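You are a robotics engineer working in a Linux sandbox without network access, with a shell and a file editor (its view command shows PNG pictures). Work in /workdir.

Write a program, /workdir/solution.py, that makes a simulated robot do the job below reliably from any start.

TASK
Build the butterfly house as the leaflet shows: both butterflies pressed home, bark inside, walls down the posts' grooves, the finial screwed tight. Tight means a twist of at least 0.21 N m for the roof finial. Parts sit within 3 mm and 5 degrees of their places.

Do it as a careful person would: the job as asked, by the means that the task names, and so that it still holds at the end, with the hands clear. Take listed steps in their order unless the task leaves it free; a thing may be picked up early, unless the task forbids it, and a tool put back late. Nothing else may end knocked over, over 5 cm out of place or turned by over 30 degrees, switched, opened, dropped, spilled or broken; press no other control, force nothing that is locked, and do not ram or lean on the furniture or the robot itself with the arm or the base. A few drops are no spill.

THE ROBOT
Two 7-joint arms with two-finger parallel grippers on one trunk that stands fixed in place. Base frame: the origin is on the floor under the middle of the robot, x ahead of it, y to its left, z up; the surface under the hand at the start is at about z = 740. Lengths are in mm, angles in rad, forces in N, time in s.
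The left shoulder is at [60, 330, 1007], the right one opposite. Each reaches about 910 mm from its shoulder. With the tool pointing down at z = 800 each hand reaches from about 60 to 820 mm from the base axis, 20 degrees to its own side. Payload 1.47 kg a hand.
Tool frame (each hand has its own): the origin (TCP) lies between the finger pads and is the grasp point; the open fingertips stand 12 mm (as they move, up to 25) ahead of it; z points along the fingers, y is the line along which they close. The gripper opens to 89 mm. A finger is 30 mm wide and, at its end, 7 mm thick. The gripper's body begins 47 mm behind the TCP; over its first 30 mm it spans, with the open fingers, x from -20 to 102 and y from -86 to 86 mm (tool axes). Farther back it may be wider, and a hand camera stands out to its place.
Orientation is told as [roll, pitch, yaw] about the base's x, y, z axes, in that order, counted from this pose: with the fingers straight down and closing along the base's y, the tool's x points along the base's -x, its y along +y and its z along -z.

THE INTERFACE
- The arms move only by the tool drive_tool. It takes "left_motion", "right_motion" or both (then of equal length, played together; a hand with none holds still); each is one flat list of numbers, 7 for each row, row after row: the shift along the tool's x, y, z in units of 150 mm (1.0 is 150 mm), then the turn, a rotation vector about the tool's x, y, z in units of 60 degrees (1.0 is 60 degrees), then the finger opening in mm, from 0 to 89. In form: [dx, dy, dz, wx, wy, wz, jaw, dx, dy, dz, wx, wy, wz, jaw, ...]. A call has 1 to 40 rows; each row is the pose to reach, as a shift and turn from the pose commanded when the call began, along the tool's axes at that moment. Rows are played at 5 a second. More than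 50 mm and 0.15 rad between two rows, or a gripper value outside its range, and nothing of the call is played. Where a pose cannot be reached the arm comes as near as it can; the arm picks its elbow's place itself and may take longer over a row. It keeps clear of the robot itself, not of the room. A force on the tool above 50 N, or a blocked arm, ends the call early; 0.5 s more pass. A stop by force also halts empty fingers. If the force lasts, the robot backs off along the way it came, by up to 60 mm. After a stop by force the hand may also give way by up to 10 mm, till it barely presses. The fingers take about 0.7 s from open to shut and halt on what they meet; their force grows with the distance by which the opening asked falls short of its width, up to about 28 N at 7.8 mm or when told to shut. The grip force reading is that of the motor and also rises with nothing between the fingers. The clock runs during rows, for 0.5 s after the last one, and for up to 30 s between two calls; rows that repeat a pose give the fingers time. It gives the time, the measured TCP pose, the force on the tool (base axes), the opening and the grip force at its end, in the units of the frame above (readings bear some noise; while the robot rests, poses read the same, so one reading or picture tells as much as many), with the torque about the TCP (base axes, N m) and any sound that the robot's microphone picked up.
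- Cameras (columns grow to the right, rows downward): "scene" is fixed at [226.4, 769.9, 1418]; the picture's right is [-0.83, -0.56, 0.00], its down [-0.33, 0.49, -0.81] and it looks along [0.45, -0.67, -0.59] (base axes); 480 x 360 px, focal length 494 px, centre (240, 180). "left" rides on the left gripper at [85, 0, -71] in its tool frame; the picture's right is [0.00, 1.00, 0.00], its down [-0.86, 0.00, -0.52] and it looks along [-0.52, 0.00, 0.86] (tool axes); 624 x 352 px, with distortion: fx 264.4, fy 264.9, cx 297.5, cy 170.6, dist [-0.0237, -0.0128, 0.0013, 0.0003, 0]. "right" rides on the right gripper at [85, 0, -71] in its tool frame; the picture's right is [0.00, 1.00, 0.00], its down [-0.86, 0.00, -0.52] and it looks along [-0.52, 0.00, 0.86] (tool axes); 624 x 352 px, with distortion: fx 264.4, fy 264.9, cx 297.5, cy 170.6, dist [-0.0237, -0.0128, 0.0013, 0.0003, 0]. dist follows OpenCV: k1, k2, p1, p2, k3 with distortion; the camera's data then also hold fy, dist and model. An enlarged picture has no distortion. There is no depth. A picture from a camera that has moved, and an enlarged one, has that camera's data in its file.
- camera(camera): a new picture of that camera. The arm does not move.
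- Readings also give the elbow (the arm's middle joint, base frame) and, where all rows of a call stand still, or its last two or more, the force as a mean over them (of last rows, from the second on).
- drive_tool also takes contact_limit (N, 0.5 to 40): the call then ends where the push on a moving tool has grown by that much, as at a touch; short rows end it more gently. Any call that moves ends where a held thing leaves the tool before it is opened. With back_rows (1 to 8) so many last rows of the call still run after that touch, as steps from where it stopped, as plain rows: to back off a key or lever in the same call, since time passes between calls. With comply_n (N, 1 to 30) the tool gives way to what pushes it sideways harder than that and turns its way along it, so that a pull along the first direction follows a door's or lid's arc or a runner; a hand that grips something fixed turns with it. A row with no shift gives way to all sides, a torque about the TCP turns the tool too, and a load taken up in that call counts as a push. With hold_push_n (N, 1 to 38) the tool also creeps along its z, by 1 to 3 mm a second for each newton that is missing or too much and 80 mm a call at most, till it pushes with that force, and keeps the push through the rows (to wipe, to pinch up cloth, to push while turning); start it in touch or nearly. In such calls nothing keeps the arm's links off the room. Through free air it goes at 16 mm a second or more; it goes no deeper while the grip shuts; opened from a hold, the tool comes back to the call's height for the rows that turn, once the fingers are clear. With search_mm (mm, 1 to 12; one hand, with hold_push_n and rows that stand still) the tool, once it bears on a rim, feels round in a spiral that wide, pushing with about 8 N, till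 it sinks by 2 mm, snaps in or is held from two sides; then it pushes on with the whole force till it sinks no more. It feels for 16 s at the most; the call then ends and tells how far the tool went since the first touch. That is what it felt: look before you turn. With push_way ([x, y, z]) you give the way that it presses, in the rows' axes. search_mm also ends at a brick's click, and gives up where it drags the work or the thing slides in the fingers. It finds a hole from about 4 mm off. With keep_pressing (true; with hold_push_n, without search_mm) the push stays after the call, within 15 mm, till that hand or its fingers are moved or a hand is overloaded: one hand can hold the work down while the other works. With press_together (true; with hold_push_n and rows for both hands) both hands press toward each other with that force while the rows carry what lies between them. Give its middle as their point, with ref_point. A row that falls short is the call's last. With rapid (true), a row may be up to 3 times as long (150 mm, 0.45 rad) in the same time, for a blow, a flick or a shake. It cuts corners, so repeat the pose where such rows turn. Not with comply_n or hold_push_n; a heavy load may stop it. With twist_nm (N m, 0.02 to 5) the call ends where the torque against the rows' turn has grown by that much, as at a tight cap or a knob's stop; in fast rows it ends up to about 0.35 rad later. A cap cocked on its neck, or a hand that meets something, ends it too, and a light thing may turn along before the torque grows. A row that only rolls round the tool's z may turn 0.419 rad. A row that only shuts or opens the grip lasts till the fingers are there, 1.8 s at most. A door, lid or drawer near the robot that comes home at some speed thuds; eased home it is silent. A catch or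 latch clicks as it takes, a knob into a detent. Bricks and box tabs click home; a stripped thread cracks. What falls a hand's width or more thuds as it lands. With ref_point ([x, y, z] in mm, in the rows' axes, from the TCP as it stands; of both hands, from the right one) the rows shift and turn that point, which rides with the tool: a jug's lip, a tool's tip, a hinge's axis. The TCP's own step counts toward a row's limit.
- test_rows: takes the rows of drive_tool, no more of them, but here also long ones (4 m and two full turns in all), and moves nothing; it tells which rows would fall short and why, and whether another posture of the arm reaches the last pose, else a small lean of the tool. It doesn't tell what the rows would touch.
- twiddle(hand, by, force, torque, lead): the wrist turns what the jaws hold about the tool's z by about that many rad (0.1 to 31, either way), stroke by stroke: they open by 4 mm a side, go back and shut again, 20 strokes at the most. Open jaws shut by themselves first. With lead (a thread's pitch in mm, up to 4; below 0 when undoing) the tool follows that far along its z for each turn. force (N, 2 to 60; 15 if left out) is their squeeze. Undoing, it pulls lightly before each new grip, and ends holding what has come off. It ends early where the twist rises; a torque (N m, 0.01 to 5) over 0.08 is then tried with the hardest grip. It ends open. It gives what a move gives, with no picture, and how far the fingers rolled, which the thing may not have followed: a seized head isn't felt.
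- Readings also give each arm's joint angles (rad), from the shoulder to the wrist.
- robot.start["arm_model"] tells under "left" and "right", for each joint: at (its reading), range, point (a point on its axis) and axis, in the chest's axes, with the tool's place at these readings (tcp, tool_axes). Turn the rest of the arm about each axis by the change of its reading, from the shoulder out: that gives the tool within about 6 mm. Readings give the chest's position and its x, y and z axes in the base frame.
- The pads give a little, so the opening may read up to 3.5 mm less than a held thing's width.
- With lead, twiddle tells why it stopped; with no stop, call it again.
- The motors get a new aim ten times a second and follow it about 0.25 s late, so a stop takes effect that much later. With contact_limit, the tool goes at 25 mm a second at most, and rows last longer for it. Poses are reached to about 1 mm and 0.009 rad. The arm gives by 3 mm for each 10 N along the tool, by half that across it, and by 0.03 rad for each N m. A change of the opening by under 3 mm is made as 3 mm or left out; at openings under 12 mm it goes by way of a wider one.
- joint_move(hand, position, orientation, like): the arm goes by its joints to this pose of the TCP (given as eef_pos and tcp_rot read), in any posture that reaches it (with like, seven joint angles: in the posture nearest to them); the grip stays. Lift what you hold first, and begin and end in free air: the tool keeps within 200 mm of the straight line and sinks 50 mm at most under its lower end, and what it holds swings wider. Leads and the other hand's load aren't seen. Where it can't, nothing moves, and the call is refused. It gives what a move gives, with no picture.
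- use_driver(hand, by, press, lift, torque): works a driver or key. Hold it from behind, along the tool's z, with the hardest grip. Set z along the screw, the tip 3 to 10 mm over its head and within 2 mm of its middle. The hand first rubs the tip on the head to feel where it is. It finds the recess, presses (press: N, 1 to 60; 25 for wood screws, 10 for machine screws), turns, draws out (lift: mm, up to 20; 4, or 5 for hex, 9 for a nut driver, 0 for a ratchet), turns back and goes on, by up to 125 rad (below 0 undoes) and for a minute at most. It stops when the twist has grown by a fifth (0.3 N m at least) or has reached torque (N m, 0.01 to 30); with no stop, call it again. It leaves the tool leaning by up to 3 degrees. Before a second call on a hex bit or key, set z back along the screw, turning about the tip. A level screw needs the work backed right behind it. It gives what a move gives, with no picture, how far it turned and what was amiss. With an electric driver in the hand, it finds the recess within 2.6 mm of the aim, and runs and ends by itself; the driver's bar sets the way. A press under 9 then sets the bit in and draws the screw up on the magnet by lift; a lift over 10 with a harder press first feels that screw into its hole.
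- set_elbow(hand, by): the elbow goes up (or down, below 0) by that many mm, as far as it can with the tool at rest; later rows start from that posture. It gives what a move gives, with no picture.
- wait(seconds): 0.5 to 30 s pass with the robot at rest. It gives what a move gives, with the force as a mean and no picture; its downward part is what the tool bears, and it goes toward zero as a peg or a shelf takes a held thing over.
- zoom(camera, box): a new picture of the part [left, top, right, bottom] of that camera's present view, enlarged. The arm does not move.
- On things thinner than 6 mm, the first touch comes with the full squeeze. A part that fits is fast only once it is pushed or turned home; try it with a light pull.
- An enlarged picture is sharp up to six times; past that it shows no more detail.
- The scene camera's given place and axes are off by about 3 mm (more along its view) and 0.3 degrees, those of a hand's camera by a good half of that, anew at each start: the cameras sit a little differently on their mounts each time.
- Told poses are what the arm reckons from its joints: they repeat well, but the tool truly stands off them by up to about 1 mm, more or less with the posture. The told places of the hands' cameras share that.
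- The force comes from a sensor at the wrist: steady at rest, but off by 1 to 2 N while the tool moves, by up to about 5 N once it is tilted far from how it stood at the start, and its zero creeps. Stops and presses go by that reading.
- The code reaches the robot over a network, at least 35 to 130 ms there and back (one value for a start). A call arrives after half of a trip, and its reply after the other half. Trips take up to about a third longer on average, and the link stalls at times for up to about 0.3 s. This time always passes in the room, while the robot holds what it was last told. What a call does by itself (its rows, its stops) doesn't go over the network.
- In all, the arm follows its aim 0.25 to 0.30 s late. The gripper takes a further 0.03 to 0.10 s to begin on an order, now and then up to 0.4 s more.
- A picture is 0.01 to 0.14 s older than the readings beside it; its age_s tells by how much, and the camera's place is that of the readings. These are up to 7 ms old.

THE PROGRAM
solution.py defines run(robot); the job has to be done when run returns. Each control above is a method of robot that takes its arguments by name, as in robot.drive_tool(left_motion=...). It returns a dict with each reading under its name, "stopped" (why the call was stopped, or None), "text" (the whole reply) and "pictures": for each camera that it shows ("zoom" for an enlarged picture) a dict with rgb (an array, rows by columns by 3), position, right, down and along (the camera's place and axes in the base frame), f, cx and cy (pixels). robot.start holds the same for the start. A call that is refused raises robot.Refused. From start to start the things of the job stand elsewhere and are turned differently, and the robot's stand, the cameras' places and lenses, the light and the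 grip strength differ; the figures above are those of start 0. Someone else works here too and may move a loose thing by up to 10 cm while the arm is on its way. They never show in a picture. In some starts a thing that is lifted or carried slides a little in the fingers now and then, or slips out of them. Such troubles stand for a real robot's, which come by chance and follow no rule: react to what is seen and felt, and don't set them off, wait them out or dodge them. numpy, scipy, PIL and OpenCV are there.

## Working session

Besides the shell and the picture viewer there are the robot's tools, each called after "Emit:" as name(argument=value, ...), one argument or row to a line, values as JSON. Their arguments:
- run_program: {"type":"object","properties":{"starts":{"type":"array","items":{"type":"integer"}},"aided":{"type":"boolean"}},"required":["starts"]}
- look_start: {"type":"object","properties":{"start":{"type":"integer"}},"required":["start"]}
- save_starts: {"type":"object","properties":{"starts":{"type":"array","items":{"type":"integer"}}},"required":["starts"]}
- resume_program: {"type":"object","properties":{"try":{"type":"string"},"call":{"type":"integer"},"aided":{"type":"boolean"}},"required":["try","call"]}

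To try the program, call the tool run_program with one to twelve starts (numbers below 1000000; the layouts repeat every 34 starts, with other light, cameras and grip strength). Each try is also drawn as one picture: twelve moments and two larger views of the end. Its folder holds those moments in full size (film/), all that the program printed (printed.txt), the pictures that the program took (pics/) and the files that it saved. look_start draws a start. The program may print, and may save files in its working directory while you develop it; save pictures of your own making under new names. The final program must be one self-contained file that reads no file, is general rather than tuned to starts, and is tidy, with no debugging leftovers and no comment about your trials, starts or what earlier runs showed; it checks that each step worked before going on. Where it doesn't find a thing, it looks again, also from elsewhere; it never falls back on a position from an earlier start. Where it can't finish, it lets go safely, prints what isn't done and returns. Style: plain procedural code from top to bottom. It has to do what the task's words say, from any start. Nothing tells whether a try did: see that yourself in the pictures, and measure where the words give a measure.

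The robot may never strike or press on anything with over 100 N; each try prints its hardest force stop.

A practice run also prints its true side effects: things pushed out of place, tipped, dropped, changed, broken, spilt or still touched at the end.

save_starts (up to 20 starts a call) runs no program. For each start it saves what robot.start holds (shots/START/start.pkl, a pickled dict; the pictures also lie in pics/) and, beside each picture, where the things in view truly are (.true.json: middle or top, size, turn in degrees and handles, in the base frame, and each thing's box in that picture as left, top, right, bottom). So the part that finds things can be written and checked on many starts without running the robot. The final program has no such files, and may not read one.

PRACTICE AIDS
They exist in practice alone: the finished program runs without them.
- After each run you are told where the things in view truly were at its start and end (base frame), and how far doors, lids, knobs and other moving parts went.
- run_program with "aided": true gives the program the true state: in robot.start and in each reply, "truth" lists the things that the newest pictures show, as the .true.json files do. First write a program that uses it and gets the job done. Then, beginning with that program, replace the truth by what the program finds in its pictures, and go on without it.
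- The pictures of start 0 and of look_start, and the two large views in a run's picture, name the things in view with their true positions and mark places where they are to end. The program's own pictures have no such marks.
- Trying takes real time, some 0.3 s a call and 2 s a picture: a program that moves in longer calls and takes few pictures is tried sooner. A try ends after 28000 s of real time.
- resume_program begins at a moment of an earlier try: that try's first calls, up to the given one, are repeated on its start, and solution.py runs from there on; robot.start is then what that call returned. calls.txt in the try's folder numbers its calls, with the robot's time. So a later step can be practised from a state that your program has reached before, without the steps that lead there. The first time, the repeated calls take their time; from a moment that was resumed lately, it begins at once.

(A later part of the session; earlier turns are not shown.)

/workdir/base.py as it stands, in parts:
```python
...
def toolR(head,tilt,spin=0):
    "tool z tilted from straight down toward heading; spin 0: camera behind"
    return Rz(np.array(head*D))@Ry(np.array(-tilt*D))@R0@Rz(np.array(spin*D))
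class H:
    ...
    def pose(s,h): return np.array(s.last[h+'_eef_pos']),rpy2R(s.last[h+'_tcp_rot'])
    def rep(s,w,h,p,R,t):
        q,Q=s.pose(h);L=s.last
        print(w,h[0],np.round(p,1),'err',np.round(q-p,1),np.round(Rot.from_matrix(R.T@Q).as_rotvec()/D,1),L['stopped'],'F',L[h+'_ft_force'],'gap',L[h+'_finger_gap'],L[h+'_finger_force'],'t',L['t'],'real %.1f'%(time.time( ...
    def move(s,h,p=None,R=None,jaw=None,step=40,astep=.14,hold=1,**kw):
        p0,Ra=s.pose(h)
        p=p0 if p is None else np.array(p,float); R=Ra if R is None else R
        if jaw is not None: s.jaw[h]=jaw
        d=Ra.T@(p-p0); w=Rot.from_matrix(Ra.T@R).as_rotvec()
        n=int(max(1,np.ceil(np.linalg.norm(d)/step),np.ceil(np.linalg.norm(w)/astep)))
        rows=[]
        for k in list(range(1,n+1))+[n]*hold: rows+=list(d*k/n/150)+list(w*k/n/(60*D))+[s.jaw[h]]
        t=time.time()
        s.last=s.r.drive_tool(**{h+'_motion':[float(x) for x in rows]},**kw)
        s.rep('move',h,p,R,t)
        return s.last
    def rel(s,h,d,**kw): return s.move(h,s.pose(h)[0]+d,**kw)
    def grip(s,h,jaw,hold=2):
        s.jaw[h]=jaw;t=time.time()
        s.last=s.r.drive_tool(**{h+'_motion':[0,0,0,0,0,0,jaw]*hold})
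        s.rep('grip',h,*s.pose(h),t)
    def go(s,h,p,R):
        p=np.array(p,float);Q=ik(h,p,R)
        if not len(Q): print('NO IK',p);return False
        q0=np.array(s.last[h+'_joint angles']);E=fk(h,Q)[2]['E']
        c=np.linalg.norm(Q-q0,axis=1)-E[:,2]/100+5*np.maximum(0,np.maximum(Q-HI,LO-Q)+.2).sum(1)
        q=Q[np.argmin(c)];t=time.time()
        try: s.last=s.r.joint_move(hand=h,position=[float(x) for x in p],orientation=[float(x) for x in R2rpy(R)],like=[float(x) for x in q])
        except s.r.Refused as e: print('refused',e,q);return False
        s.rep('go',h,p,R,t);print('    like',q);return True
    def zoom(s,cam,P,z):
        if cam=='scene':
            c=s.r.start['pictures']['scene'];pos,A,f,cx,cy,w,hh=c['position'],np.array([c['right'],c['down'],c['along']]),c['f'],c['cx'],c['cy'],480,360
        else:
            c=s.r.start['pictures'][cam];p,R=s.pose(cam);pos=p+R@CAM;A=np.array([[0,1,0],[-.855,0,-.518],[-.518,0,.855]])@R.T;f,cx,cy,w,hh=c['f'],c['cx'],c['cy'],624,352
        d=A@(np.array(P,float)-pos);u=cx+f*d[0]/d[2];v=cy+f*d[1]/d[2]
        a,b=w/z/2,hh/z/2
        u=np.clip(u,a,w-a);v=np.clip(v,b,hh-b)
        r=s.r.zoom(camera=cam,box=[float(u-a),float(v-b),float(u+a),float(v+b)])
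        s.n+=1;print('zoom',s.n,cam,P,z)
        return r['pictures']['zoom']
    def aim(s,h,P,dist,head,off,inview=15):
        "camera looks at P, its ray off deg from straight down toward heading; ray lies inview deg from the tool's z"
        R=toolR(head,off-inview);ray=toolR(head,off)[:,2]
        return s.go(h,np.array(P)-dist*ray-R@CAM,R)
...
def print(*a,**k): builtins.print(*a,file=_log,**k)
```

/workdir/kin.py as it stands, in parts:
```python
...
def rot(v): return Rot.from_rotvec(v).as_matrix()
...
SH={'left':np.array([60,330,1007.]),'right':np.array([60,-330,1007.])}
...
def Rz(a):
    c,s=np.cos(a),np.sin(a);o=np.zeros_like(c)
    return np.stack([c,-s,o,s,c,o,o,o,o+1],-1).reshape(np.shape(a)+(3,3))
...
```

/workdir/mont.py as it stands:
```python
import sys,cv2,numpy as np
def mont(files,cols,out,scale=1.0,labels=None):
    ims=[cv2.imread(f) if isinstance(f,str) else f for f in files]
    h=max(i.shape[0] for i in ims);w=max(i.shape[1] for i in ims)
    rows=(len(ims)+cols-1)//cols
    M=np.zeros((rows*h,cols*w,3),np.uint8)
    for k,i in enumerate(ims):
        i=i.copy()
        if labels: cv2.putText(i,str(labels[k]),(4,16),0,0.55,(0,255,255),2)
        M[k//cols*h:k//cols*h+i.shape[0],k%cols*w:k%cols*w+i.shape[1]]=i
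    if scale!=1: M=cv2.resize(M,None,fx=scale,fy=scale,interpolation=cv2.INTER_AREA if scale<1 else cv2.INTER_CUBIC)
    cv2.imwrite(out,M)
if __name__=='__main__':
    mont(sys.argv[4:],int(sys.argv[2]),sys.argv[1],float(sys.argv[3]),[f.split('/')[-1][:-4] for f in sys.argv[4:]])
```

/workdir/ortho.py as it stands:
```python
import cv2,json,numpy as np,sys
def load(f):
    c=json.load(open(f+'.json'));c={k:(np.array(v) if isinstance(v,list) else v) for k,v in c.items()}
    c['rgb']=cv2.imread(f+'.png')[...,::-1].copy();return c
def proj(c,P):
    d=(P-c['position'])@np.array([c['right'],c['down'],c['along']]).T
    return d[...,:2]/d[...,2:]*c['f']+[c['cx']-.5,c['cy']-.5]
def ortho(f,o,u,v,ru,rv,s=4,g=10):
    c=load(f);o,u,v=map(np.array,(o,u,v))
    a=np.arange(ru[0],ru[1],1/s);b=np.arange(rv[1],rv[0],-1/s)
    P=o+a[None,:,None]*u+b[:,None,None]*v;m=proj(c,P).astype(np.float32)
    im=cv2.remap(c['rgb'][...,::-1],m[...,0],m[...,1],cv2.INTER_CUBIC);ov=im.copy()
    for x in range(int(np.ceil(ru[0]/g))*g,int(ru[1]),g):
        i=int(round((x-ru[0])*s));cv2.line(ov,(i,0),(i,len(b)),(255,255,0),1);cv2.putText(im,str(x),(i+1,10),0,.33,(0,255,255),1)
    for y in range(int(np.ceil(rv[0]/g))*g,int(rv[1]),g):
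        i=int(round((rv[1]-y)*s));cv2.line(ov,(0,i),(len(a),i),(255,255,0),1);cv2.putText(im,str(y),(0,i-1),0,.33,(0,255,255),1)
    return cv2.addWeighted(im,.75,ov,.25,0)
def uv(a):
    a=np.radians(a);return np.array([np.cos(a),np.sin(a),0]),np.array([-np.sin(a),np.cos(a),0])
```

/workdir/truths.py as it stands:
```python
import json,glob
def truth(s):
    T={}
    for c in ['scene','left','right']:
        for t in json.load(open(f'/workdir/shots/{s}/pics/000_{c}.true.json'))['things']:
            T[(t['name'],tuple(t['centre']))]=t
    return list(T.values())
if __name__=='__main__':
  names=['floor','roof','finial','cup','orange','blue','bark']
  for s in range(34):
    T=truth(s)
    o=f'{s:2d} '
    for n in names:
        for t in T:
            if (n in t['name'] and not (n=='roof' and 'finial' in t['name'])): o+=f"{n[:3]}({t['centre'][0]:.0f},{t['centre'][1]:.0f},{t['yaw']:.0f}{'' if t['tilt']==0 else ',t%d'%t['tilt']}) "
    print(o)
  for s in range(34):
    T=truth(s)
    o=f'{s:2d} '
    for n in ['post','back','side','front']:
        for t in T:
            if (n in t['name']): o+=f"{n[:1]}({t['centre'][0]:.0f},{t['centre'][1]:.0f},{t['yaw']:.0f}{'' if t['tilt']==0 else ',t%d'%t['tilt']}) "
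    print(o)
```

View /workdir/tmp/a.png

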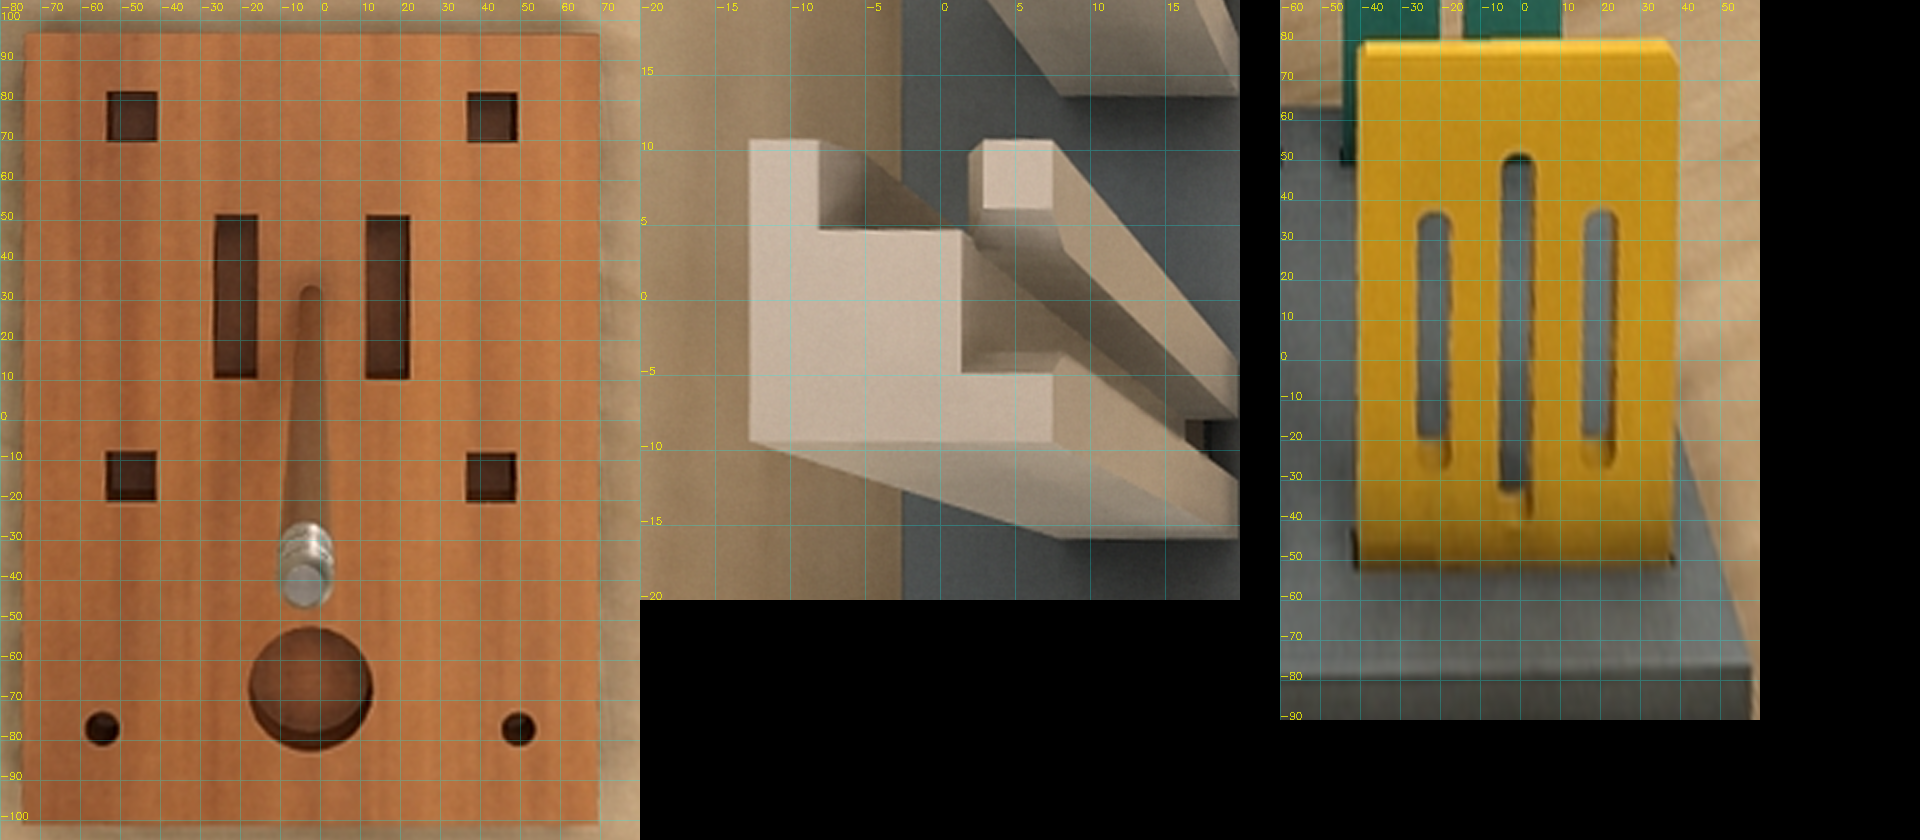

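```bash
cd /workdir; python3 -c "
import cv2,numpy as np
from mont import mont
from ortho import *
im=cv2.imread('runs/006_start0/pics/063_zoom.png')
src=np.float32([[1494-1248,1374-1050],[1335-1248,1360-1050],[1345-1248,1205-1050],[1504-1248,1223-1050]])
dst=np.float32([[40,20],[484,20],[484,464],[40,464]])
a=cv2.warpPerspective(im,cv2.getPerspectiveTransform(src,dst),(524,680),flags=cv2.INTER_CUBIC)
im=cv2.imread('runs/004_start9/pics/007_zoom.png')
src=np.float32([[1443-1248,575-468],[1596-1248,645-468],[1515-1248,802-468],[1368-1248,725-468]])/1.3
b=cv2.warpPerspective(im,cv2.getPerspectiveTransform(src,dst),(524,680),flags=cv2.INTER_CUBIC)
P='runs/006_start0/pics/'
u,v=uv(-104)
c=ortho(P+'048_zoom',[624,-358,752],u,-v,(-35,35),(-38,38),9,5)
u,v=uv(-103)
d=ortho(P+'055_zoom',[436,-60,754],u,-v,(-35,35),(-38,38),9,5)
mont([a,b,c,d],4,'tmp/a.png',0.75)
"
```

```text
(no output)
```

View /workdir/tmp/a.png

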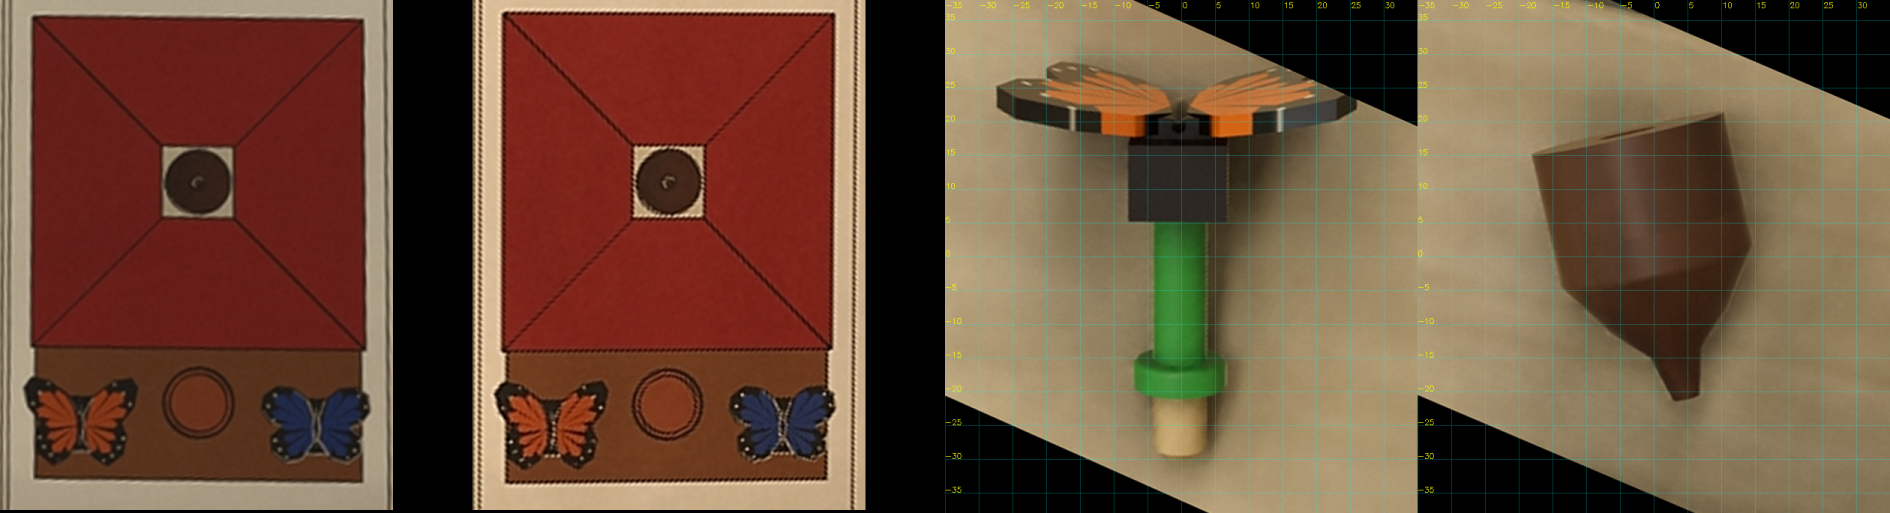

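```bash
cd /workdir; python3 - <<'E'
s=open('base.py').read()
s=s.replace("        s.n=0\n","        s.n=0;s.cmd={h:s.pose(h) for h in SH}\n")
s=s.replace("p0,Ra=s.pose(h)\n","p0,Ra=s.cmd[h]\n")
s=s.replace("        s.rep('move',h,p,R,t)\n","""        s.rep('move',h,p,R,t);s.cmd[h]=(p,R)
        if s.last['stopped'] or 'hold_push_n' in kw or np.linalg.norm(s.pose(h)[0]-p)>4: s.cmd[h]=s.pose(h)
""")
s=s.replace("s.rep('go',h,p,R,t);print('    like',q);return True","s.rep('go',h,p,R,t);s.cmd[h]=(p,R);return True")
s=s.replace("s.move(h,s.pose(h)[0]+d,**kw)","s.move(h,s.cmd[h][0]+d,**kw)")
s=s.replace(",'real %.1f'%(time.time()-t),'q',np.array(L[h+'_joint angles'])",",'M',L[h+'_moment']").replace("(k,v) for k,v in L.items() if not k.startswith((","(k,v) for k,v in L.items() if not k.startswith(('stopped',")
s=s.replace(";print('zoom',s.n,cam,P,z)","")
s=s.replace("L['stopped'],'F'","(L['stopped'] or '')[:90],'F'")
open('base.py','w').write(s)
E
cat > solution.py <<'E'
import sys; sys.path.insert(0,'/workdir')
from base import *
def run(robot):
    h=H(robot)
    h.move('right',[380,-380,1100])
    # wall by its edges
    R=toolR(-22,0);P=np.array([697,332,890.])
    h.go('left',P+[0,0,110],R)
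    h.move('left',P,R,contact_limit=5);h.grip('left',0)
    h.rel('left',[0,0,40]);h.zoom('left',P-[0,0,80],3)
    h.rel('left',[0,0,160])
    S=np.array([400,200,1090.])
    h.move('left',S,toolR(90,0))
    h.aim('right',S-[0,0,60],400,90,90,25)
    h.zoom('right',S-[0,0,60],3)
    h.move('left',S,toolR(0,0));h.zoom('right',S-[0,0,110],6)
    h.move('left',P+[0,0,200],R);h.move('left',P+[0,0,30],R);h.move('left',P-[0,0,3],R,contact_limit=5);h.grip('left',89);h.rel('left',[0,0,190])
    h.go('right',[380,-380,1100],toolR(0,0))
    S=np.array([400,-150,1050.])
    h.go('left',[400,300,1100],toolR(0,0))
    def show(P,R,op,views,lift=200):
        h.grip('right',op)
        h.go('right',P+[0,0,150],R)
        h.move('right',P+[0,0,30],R);h.move('right',P,R,contact_limit=5);h.grip('right',0)
        h.rel('right',[0,0,40]);robot.camera(camera='right');h.move('right',[P[0],P[1],1000],R)
        h.move('right',S,toolR(0,0))
        for Rv,off,z in views:
            h.go('right',S,Rv);h.zoom('left',S+Rv[:,2]*off,z)
        h.go('right',S,toolR(0,0))
        h.move('right',[P[0],P[1],1000],R);h.move('right',P+[0,0,30],R);h.move('right',P-[0,0,3],R,contact_limit=5);h.grip('right',op);h.move('right',[P[0],P[1],1000],R)
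    h.aim('left',S-[0,0,20],370,-90,90,25)
    show(np.array([510,-65,875.]),toolR(0,0),30,[(toolR(0,0),70,3),(toolR(90,0),70,3)])
    Rb=Rz(np.array(-104*D))@rot([80*D,0,0]);P=np.array([624,-358,752.])+Rb[:,2]*1.5;P[2]=770
    show(P,toolR(-14,0),30,[(toolR(0,0),20,6),(toolR(90,0),20,6),(toolR(-90,0),20,6),(toolR(90,75),20,6)])
    show(np.array([436,-60,768.]),toolR(-26,0),50,[(toolR(90,0),20,6),(toolR(-90,0),20,6)])
    R=toolR(-22,25)
    show(np.array([773,-149,801.])-R[:,2]*17,R,55,[(toolR(0,25),50,3),(toolR(90,25),50,3),(toolR(90,90),50,2.5)])
    h.go('right',[380,-380,1100],toolR(0,0))
    h.go('left',[400,300,1100],toolR(0,0))
    u=np.array([np.cos(115*D),np.sin(115*D),0]);v=np.cross(Z,u)
    P=np.array([570,90,975.])+33*v
    h.grip('left',30)
    h.go('left',P+[0,0,80],toolR(25,0));h.move('left',P,contact_limit=5);h.grip('left',0)
    h.rel('left',[0,0,30]);robot.camera(camera='left');h.last=robot.wait(seconds=.5);print(h.last['left_mean force'],h.last['left_moment'])
    h.move('left',P+[60,-10,30],toolR(-20,0));robot.camera(camera='left')
    h.rel('left',[0,0,-35],contact_limit=5);h.grip('left',30);h.rel('left',[0,0,80])
E
```

```text
(no output)
```

Emit:
run_program(
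  starts=[0],
  aided=true,
)

```text
start 0: the program ran to its end; ended at 192 s after 116 calls; force stops 0; side effects: none; picture: runs/008_start0/film.png
truly, at the start (base frame, mm): butterfly house floor middle [570.0, 90.0, 862.0], turned 115.0 degrees; grooved corner post middle [531.0, 421.0, 829.0], turned 94.0 degrees; grooved corner post middle [534.0, 371.0, 829.0], turned 94.0 degrees; grooved corner post middle [538.0, 321.0, 829.0], turned -176.0 degrees; grooved corner post middle [541.0, 271.0, 829.0], turned -176.0 degrees; plain back wall middle [828.0, 392.0, 821.0], turned -112.0 degrees; one-slot side wall middle [735.0, 429.0, 821.0], turned -112.0 degrees; one-slot side wall middle [790.0, 295.0, 821.0], turned -112.0 degrees; three-slot front wall middle [697.0, 332.0, 821.0], turned -112.0 degrees; bark strip middle [510.0, -65.0, 810.0], turned -90.0 degrees; bark strip middle [510.0, -115.0, 810.0], turned -90.0 degrees; butterfly house roof middle [773.0, -149.0, 774.0], turned -22.0 degrees; copper nectar cup middle [440.0, -141.0, 754.0], turned 152.0 degrees; roof finial middle [436.0, -60.0, 754.0], turned -103.0 degrees; orange stem butterfly middle [624.0, -358.0, 752.0], turned -104.0 degrees; blue stem butterfly middle [510.0, -359.0, 752.0], turned -152.0 degrees
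truly, at the end (base frame, mm): butterfly house floor middle [632.0, 55.0, 862.0], turned 71.0 degrees; grooved corner post middle [531.0, 421.0, 829.0], turned 94.0 degrees; grooved corner post middle [534.0, 371.0, 829.0], turned 94.0 degrees; grooved corner post middle [538.0, 321.0, 829.0], turned -176.0 degrees; grooved corner post middle [541.0, 271.0, 829.0], turned -176.0 degrees; plain back wall middle [828.0, 392.0, 821.0], turned -112.0 degrees; one-slot side wall middle [735.0, 429.0, 821.0], turned -112.0 degrees; one-slot side wall middle [790.0, 295.0, 821.0], turned -112.0 degrees; three-slot front wall middle [694.0, 334.0, 821.0], turned -112.0 degrees; bark strip middle [510.0, -66.0, 811.0], turned -90.0 degrees; bark strip middle [500.0, -105.0, 812.0], turned -90.0 degrees; butterfly house roof middle [746.0, -142.0, 774.0], turned -14.0 degrees; copper nectar cup middle [440.0, -141.0, 754.0], turned 152.0 degrees; roof finial middle [426.0, -79.0, 754.0], turned -118.0 degrees; orange stem butterfly middle [625.0, -358.0, 752.0], turned -104.0 degrees; blue stem butterfly middle [510.0, -359.0, 752.0], turned -152.0 degrees
solution.py:28: UserWarning: Gimbal lock detected. Setting third angle to zero since it is not possible to uniquely determine all angles.
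  h.go('right',S,Rv);h.zoom('left',S+Rv[:,2]*off,z)
```

```bash
cd /workdir; R=runs/008_start0; grep -e stopped -e "^grip" -e refu -e NO -e "^\[" $R/log.txt | sed 's/err \[0. 0. 0.\] \[0. 0. 0.\]//; s/(.*F/ F/' | cut -c1-150; grep ^move $R/log.txt | head -12 | cut -c1-75;  F=($(ls $R/pics/*.png | grep -v /000_)); echo ${#F[@]}; python3 mont.py tmp/a.png 3 1 ${F[@]:0:18}
```

```text
grip l [697.2 331.9 890.2]   F [-0.2, -0.2, 0.1] gap 80.5 27.7 t 15.4 M [0.04, -0.04, 0.0] []
move l [697. 332. 887.] err [-0.1  1.4  2.9] [ 0.2 -0.  -0.1] stopped in row 2  F [-0.2, -0.6, 0.5] gap 80.5 27.8 t 35.1 M [0.01, -0.03, 0.0] []
grip l [696.9 333.3 889.8]   F [-0.1, -0.1, 0.1] gap 88.8 0.0 t 36.3 M [0.01, -0.01, 0.01] []
grip r [ 379.7 -379.9 1100. ]   F [-0.1, 0.0, 0.2] gap 30.0 0.1 t 47.5 M [0.0, -0.01, 0.0] []
grip r [509.9 -64.4 874.9]   F [-0.1, 0.0, 0.3] gap 9.9 27.9 t 56.5 M [0.0, -0.01, 0.01] []
refused it found no way there; nothing moved [ 2.8  -0.34 -2.04  1.57  2.83 -1.42 -0.79]
move r [510. -65. 872.] err [ 0.  -0.3  3. ] [ 0.   0.  -0.1] stopped in row 2  F [-0.1, -0.3, 0.6] gap 9.9 27.5 t 67.6 M [-0.02, -0.04, 0.0] []
grip r [510.  -65.3 875. ]   F [-0.1, 0.0, 0.3] gap 30.0 0.2 t 69.0 M [0.02, -0.01, 0.0] []
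grip r [510.3 -64.  999.5]   F [0.1, 0.1, 0.1] gap 30.0 0.0 t 71.5 M [0.0, 0.02, -0.01] []
grip r [ 622.5 -357.7  770. ]   F [0.0, 0.1, -0.1] gap 13.9 28.2 t 77.2 M [-0.01, 0.0, 0.0] []
refused it found no way there; nothing moved [ 2.8  -0.34 -2.04  1.57  2.83 -1.42 -0.79]
move r [ 622.6 -357.6  767. ] err [ 0.   0.1 12. ] [0.1 0.1 0.2] stopped in row 1  F [0.2, 0.3, -0.1] gap 13.9 27.8 t 99.4 M [-0.02, 0.04, 0.0] []
grip r [ 622.7 -357.5  779.1]   F [0.3, 0.3, -0.1] gap 30.0 0.0 t 100.5 M [-0.02, 0.05, 0.0] []
grip r [ 621.7 -358.2 1000.8]   F [0.4, 0.1, -0.2] gap 50.2 0.0 t 103.7 M [0.01, 0.06, 0.0] []
move r [436. -60. 768.] err [-0.1  0.4 22.6] [ 0.  -0.3  0. ] stopped in row 1  F [0.5, 0.1, 0.3] gap 50.2 0.1 t 110.2 M [0.01, 0.07, 0.0] []
grip r [436.1 -59.1 793. ]   F [-0.1, 0.3, 4.9] gap 0.0 19.2 t 111.6 M [0.03, 0.11, 0.0] []
move r [436. -60. 765.] err [-0.3  0.9 26.6] [-0.1  0.1 -0.2] stopped in row 1  F [0.1, 0.1, 0.6] gap 0.0 19.1 t 130.0 M [0.04, 0.04, 0.0] []
grip r [436.5 -60.2 792.1]   F [0.1, 0.1, 0.0] gap 49.5 0.0 t 131.4 M [0.0, 0.01, 0.0] []
grip r [ 435.8  -60.3 1000.6]   F [0.2, 0.0, 0.0] gap 54.5 0.1 t 134.6 M [0.01, 0.03, -0.01] []
grip r [ 765.8 -146.5  816.4]   F [-0.6, 0.2, 0.7] gap 32.0 28.0 t 144.4 M [-0.1, 0.21, -0.04] []
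refused it found no way there; nothing moved [ 0.22  0.07 -0.03  1.78 -2.68 -1.24 -1.53]
refused it found no way there; nothing moved [ 0.83 -0.34 -0.29  2.13 -0.1   1.34 -2.56]
grip r [ 732.5 -144.9  998.3]   F [0.3, -0.1, -1.1] gap 54.5 0.0 t 165.2 M [0.0, -0.05, 0.02] [('heard', 'thud')]
grip l [ 400.1  299.8 1100.2]   F [-0.1, -0.5, 0.3] gap 29.7 0.0 t 172.1 M [0.07, -0.02, 0.0] []
grip l [540.1  75.9 974.8]   F [-0.3, -1.0, 0.3] gap 5.9 27.7 t 183.3 M [0.04, -0.01, 0.0] []
[0.11, -0.55, -2.71] [0.04, 0.05, 0.0]
move l [600.1  66.1 970. ] err [0.4 0.3 4.6] [ 0.1 -0.1 -0.1] stopped in row 2  F [0.0, -0.8, 0.2] gap 5.9 27.2 t 189.6 M [0.06, -0.07, 0.0] []
grip l [600.5  66.4 974.6]   F [-0.1, -0.4, 0.3] gap 30.0 0.1 t 190.8 M [0.06, -0.02, 0.01] []
move r [ 380. -380. 1100.] err [-0.5 -0.2 -0.2] [-0.1 -0.1 -0. ]  F [0.0, 0
move l [697. 332. 890.] err [ 0.1 -0.2 -0.2] [ 0.1 -0.  -0.1]  F [-0.2, -0.
move l [697. 332. 930.] err [0.5 0.2 0.8] [-0.  -0.1 -0.1]  F [0.1, 0.0, -0
move l [ 697.  332. 1090.] err [-1.4  0.4 -0.6] [ 0.  -0.1  0.1]  F [0.0, -
move l [ 400.  200. 1090.] err [141.7  64.   -1. ] [ 0.2 -0.1 53.5]  F [0.0
move l [ 400.  200. 1090.] err [ 0.6 -1.1  1. ] [-0.1  0.4 -0.1]  F [0.1, -
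move l [ 697.  332. 1090.] err [-4.8 -5.8 -0.4] [-0.1  0.2  0. ]  F [-0.1, 
move l [697. 332. 920.] err [-0.4  2.4  0.6] [ 0.   0.1 -0.2]  F [0.0, -0.2
move l [697. 332. 887.] err [-0.1  1.4  2.9] [ 0.2 -0.  -0.1] stopped in ro
move l [ 696.9  333.4 1079.9] err [-0.3  0.5  0. ] [0. 0. 0.]  F [0.1, 0.0,
move r [510. -65. 905.] err [-0.5 -0.1 -0.3] [ 0.1  0.1 -0.1]  F [0.1, 0.1,
move r [510. -65. 875.] err [ 0.   0.6 -0.1] [ 0.   0.1 -0.1]  F [0.0, 0.0,
20
```

View /workdir/tmp/a.png

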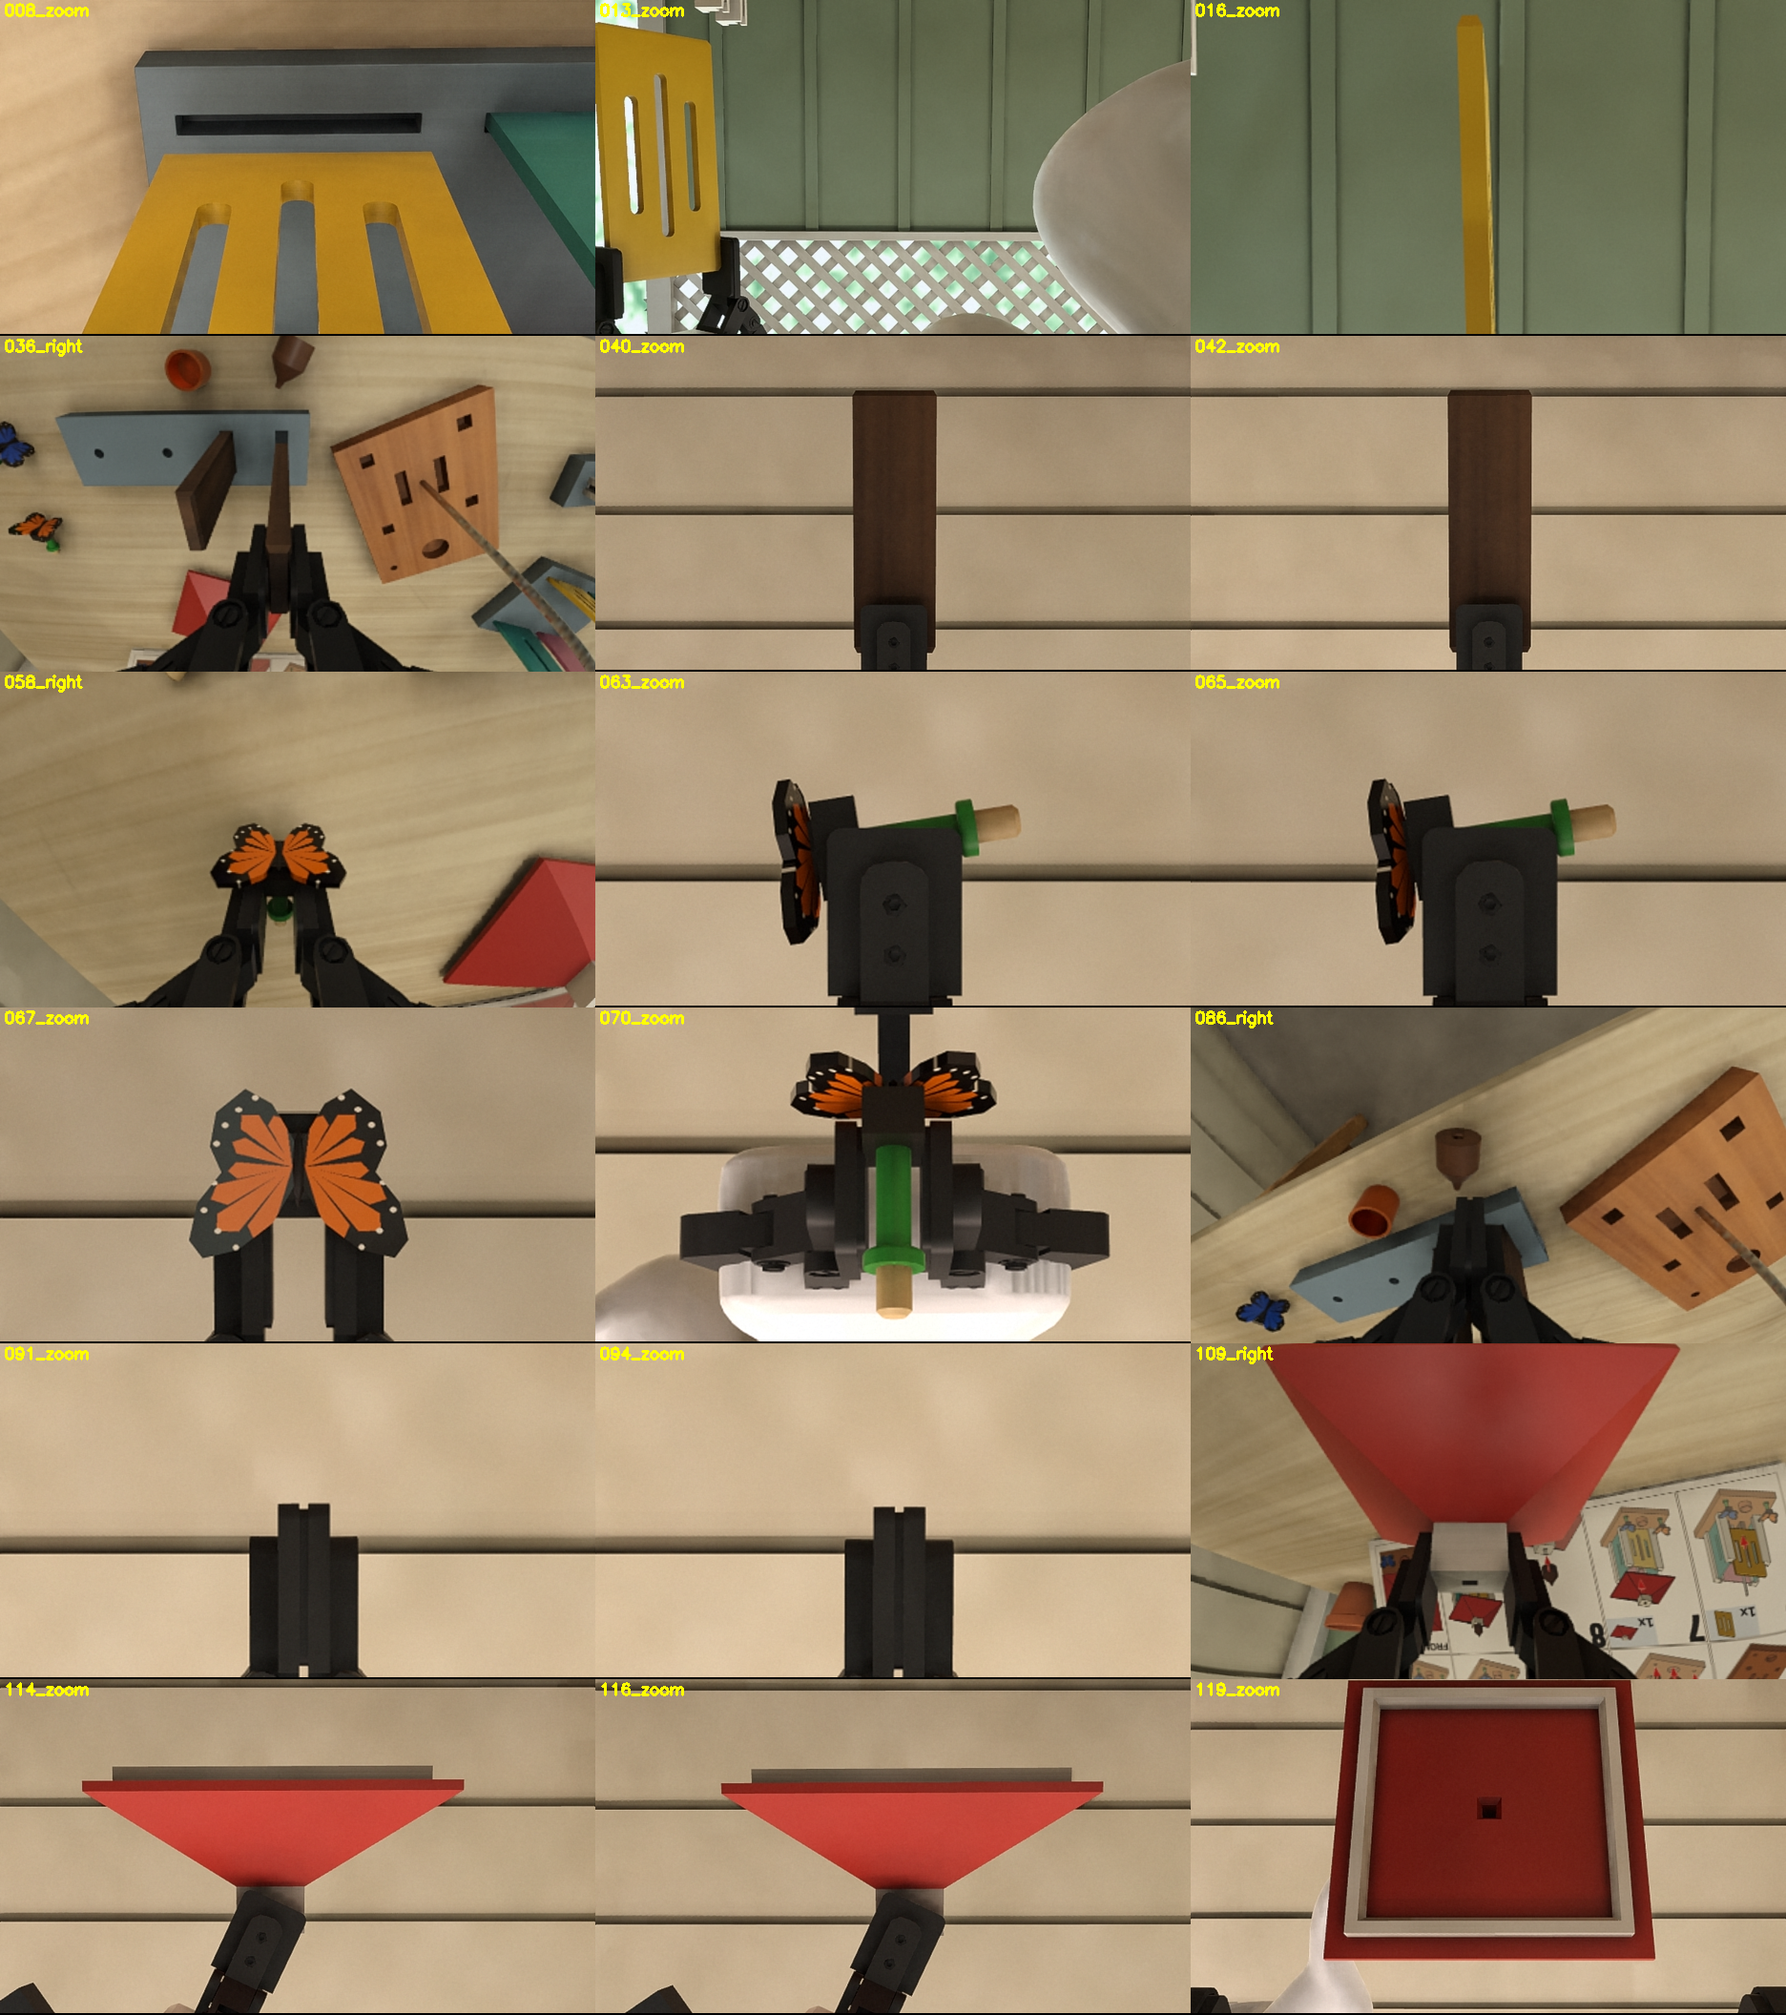

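```bash
cd /workdir
python3 -c "
from ortho import *
from mont import mont
from truths import truth
print(sorted(set(tuple(t['foot_top_z']) for s in range(34) for t in truth(s) if 'floor' in t['name'])), set((t['name'],tuple(t['size'])) for s in range(34) for t in truth(s)))
P='runs/008_start0/pics/'
X,Y,Z=np.eye(3)
S=np.array([400,-150,1050.])
a=ortho(P+'063_zoom',S,X,Z,(-36,34),(-48,8),9,5)
b=ortho(P+'067_zoom',S+[0,22,0],X,Z,(-35,35),(-48,8),9,5)
c=ortho(P+'114_zoom',S+[0,74,0],X,Z,(-70,88),(-90,10),4,10)
c2=ortho(P+'114_zoom',S+[0,16,0],X,Z,(-30,40),(-50,6),9,5)
P='runs/006_start0/pics/'
d=ortho(P+'046_zoom',[510,-65,758],*uv(-90),(-40,230),(-60,60),2.3,10)
e=ortho(P+'024_zoom',[536,346,760],*uv(94),(-120,120),(-50,50),2.6,10)
mont([a,b,c,c2,d,e],3,'tmp/a.png')
"
```

```text
[(740.0, 984.0)] {('three-slot front wall', (80.0, 6.0, 149.0)), ('butterfly house roof', (148.0, 148.0, 69.0)), ('blue stem butterfly', (48.0, 34.0, 59.0)), ('roof finial', (29.0, 29.0, 40.0)), ('butterfly house floor', (144.0, 198.0, 244.0)), ('bark strip', (10.0, 40.0, 125.0)), ('one-slot side wall', (80.0, 6.0, 149.0)), ('plain back wall', (80.0, 6.0, 149.0)), ('copper nectar cup', (30.0, 30.0, 28.0)), ('grooved corner post', (20.0, 20.0, 161.0)), ('orange stem butterfly', (48.0, 34.0, 59.0))}
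```

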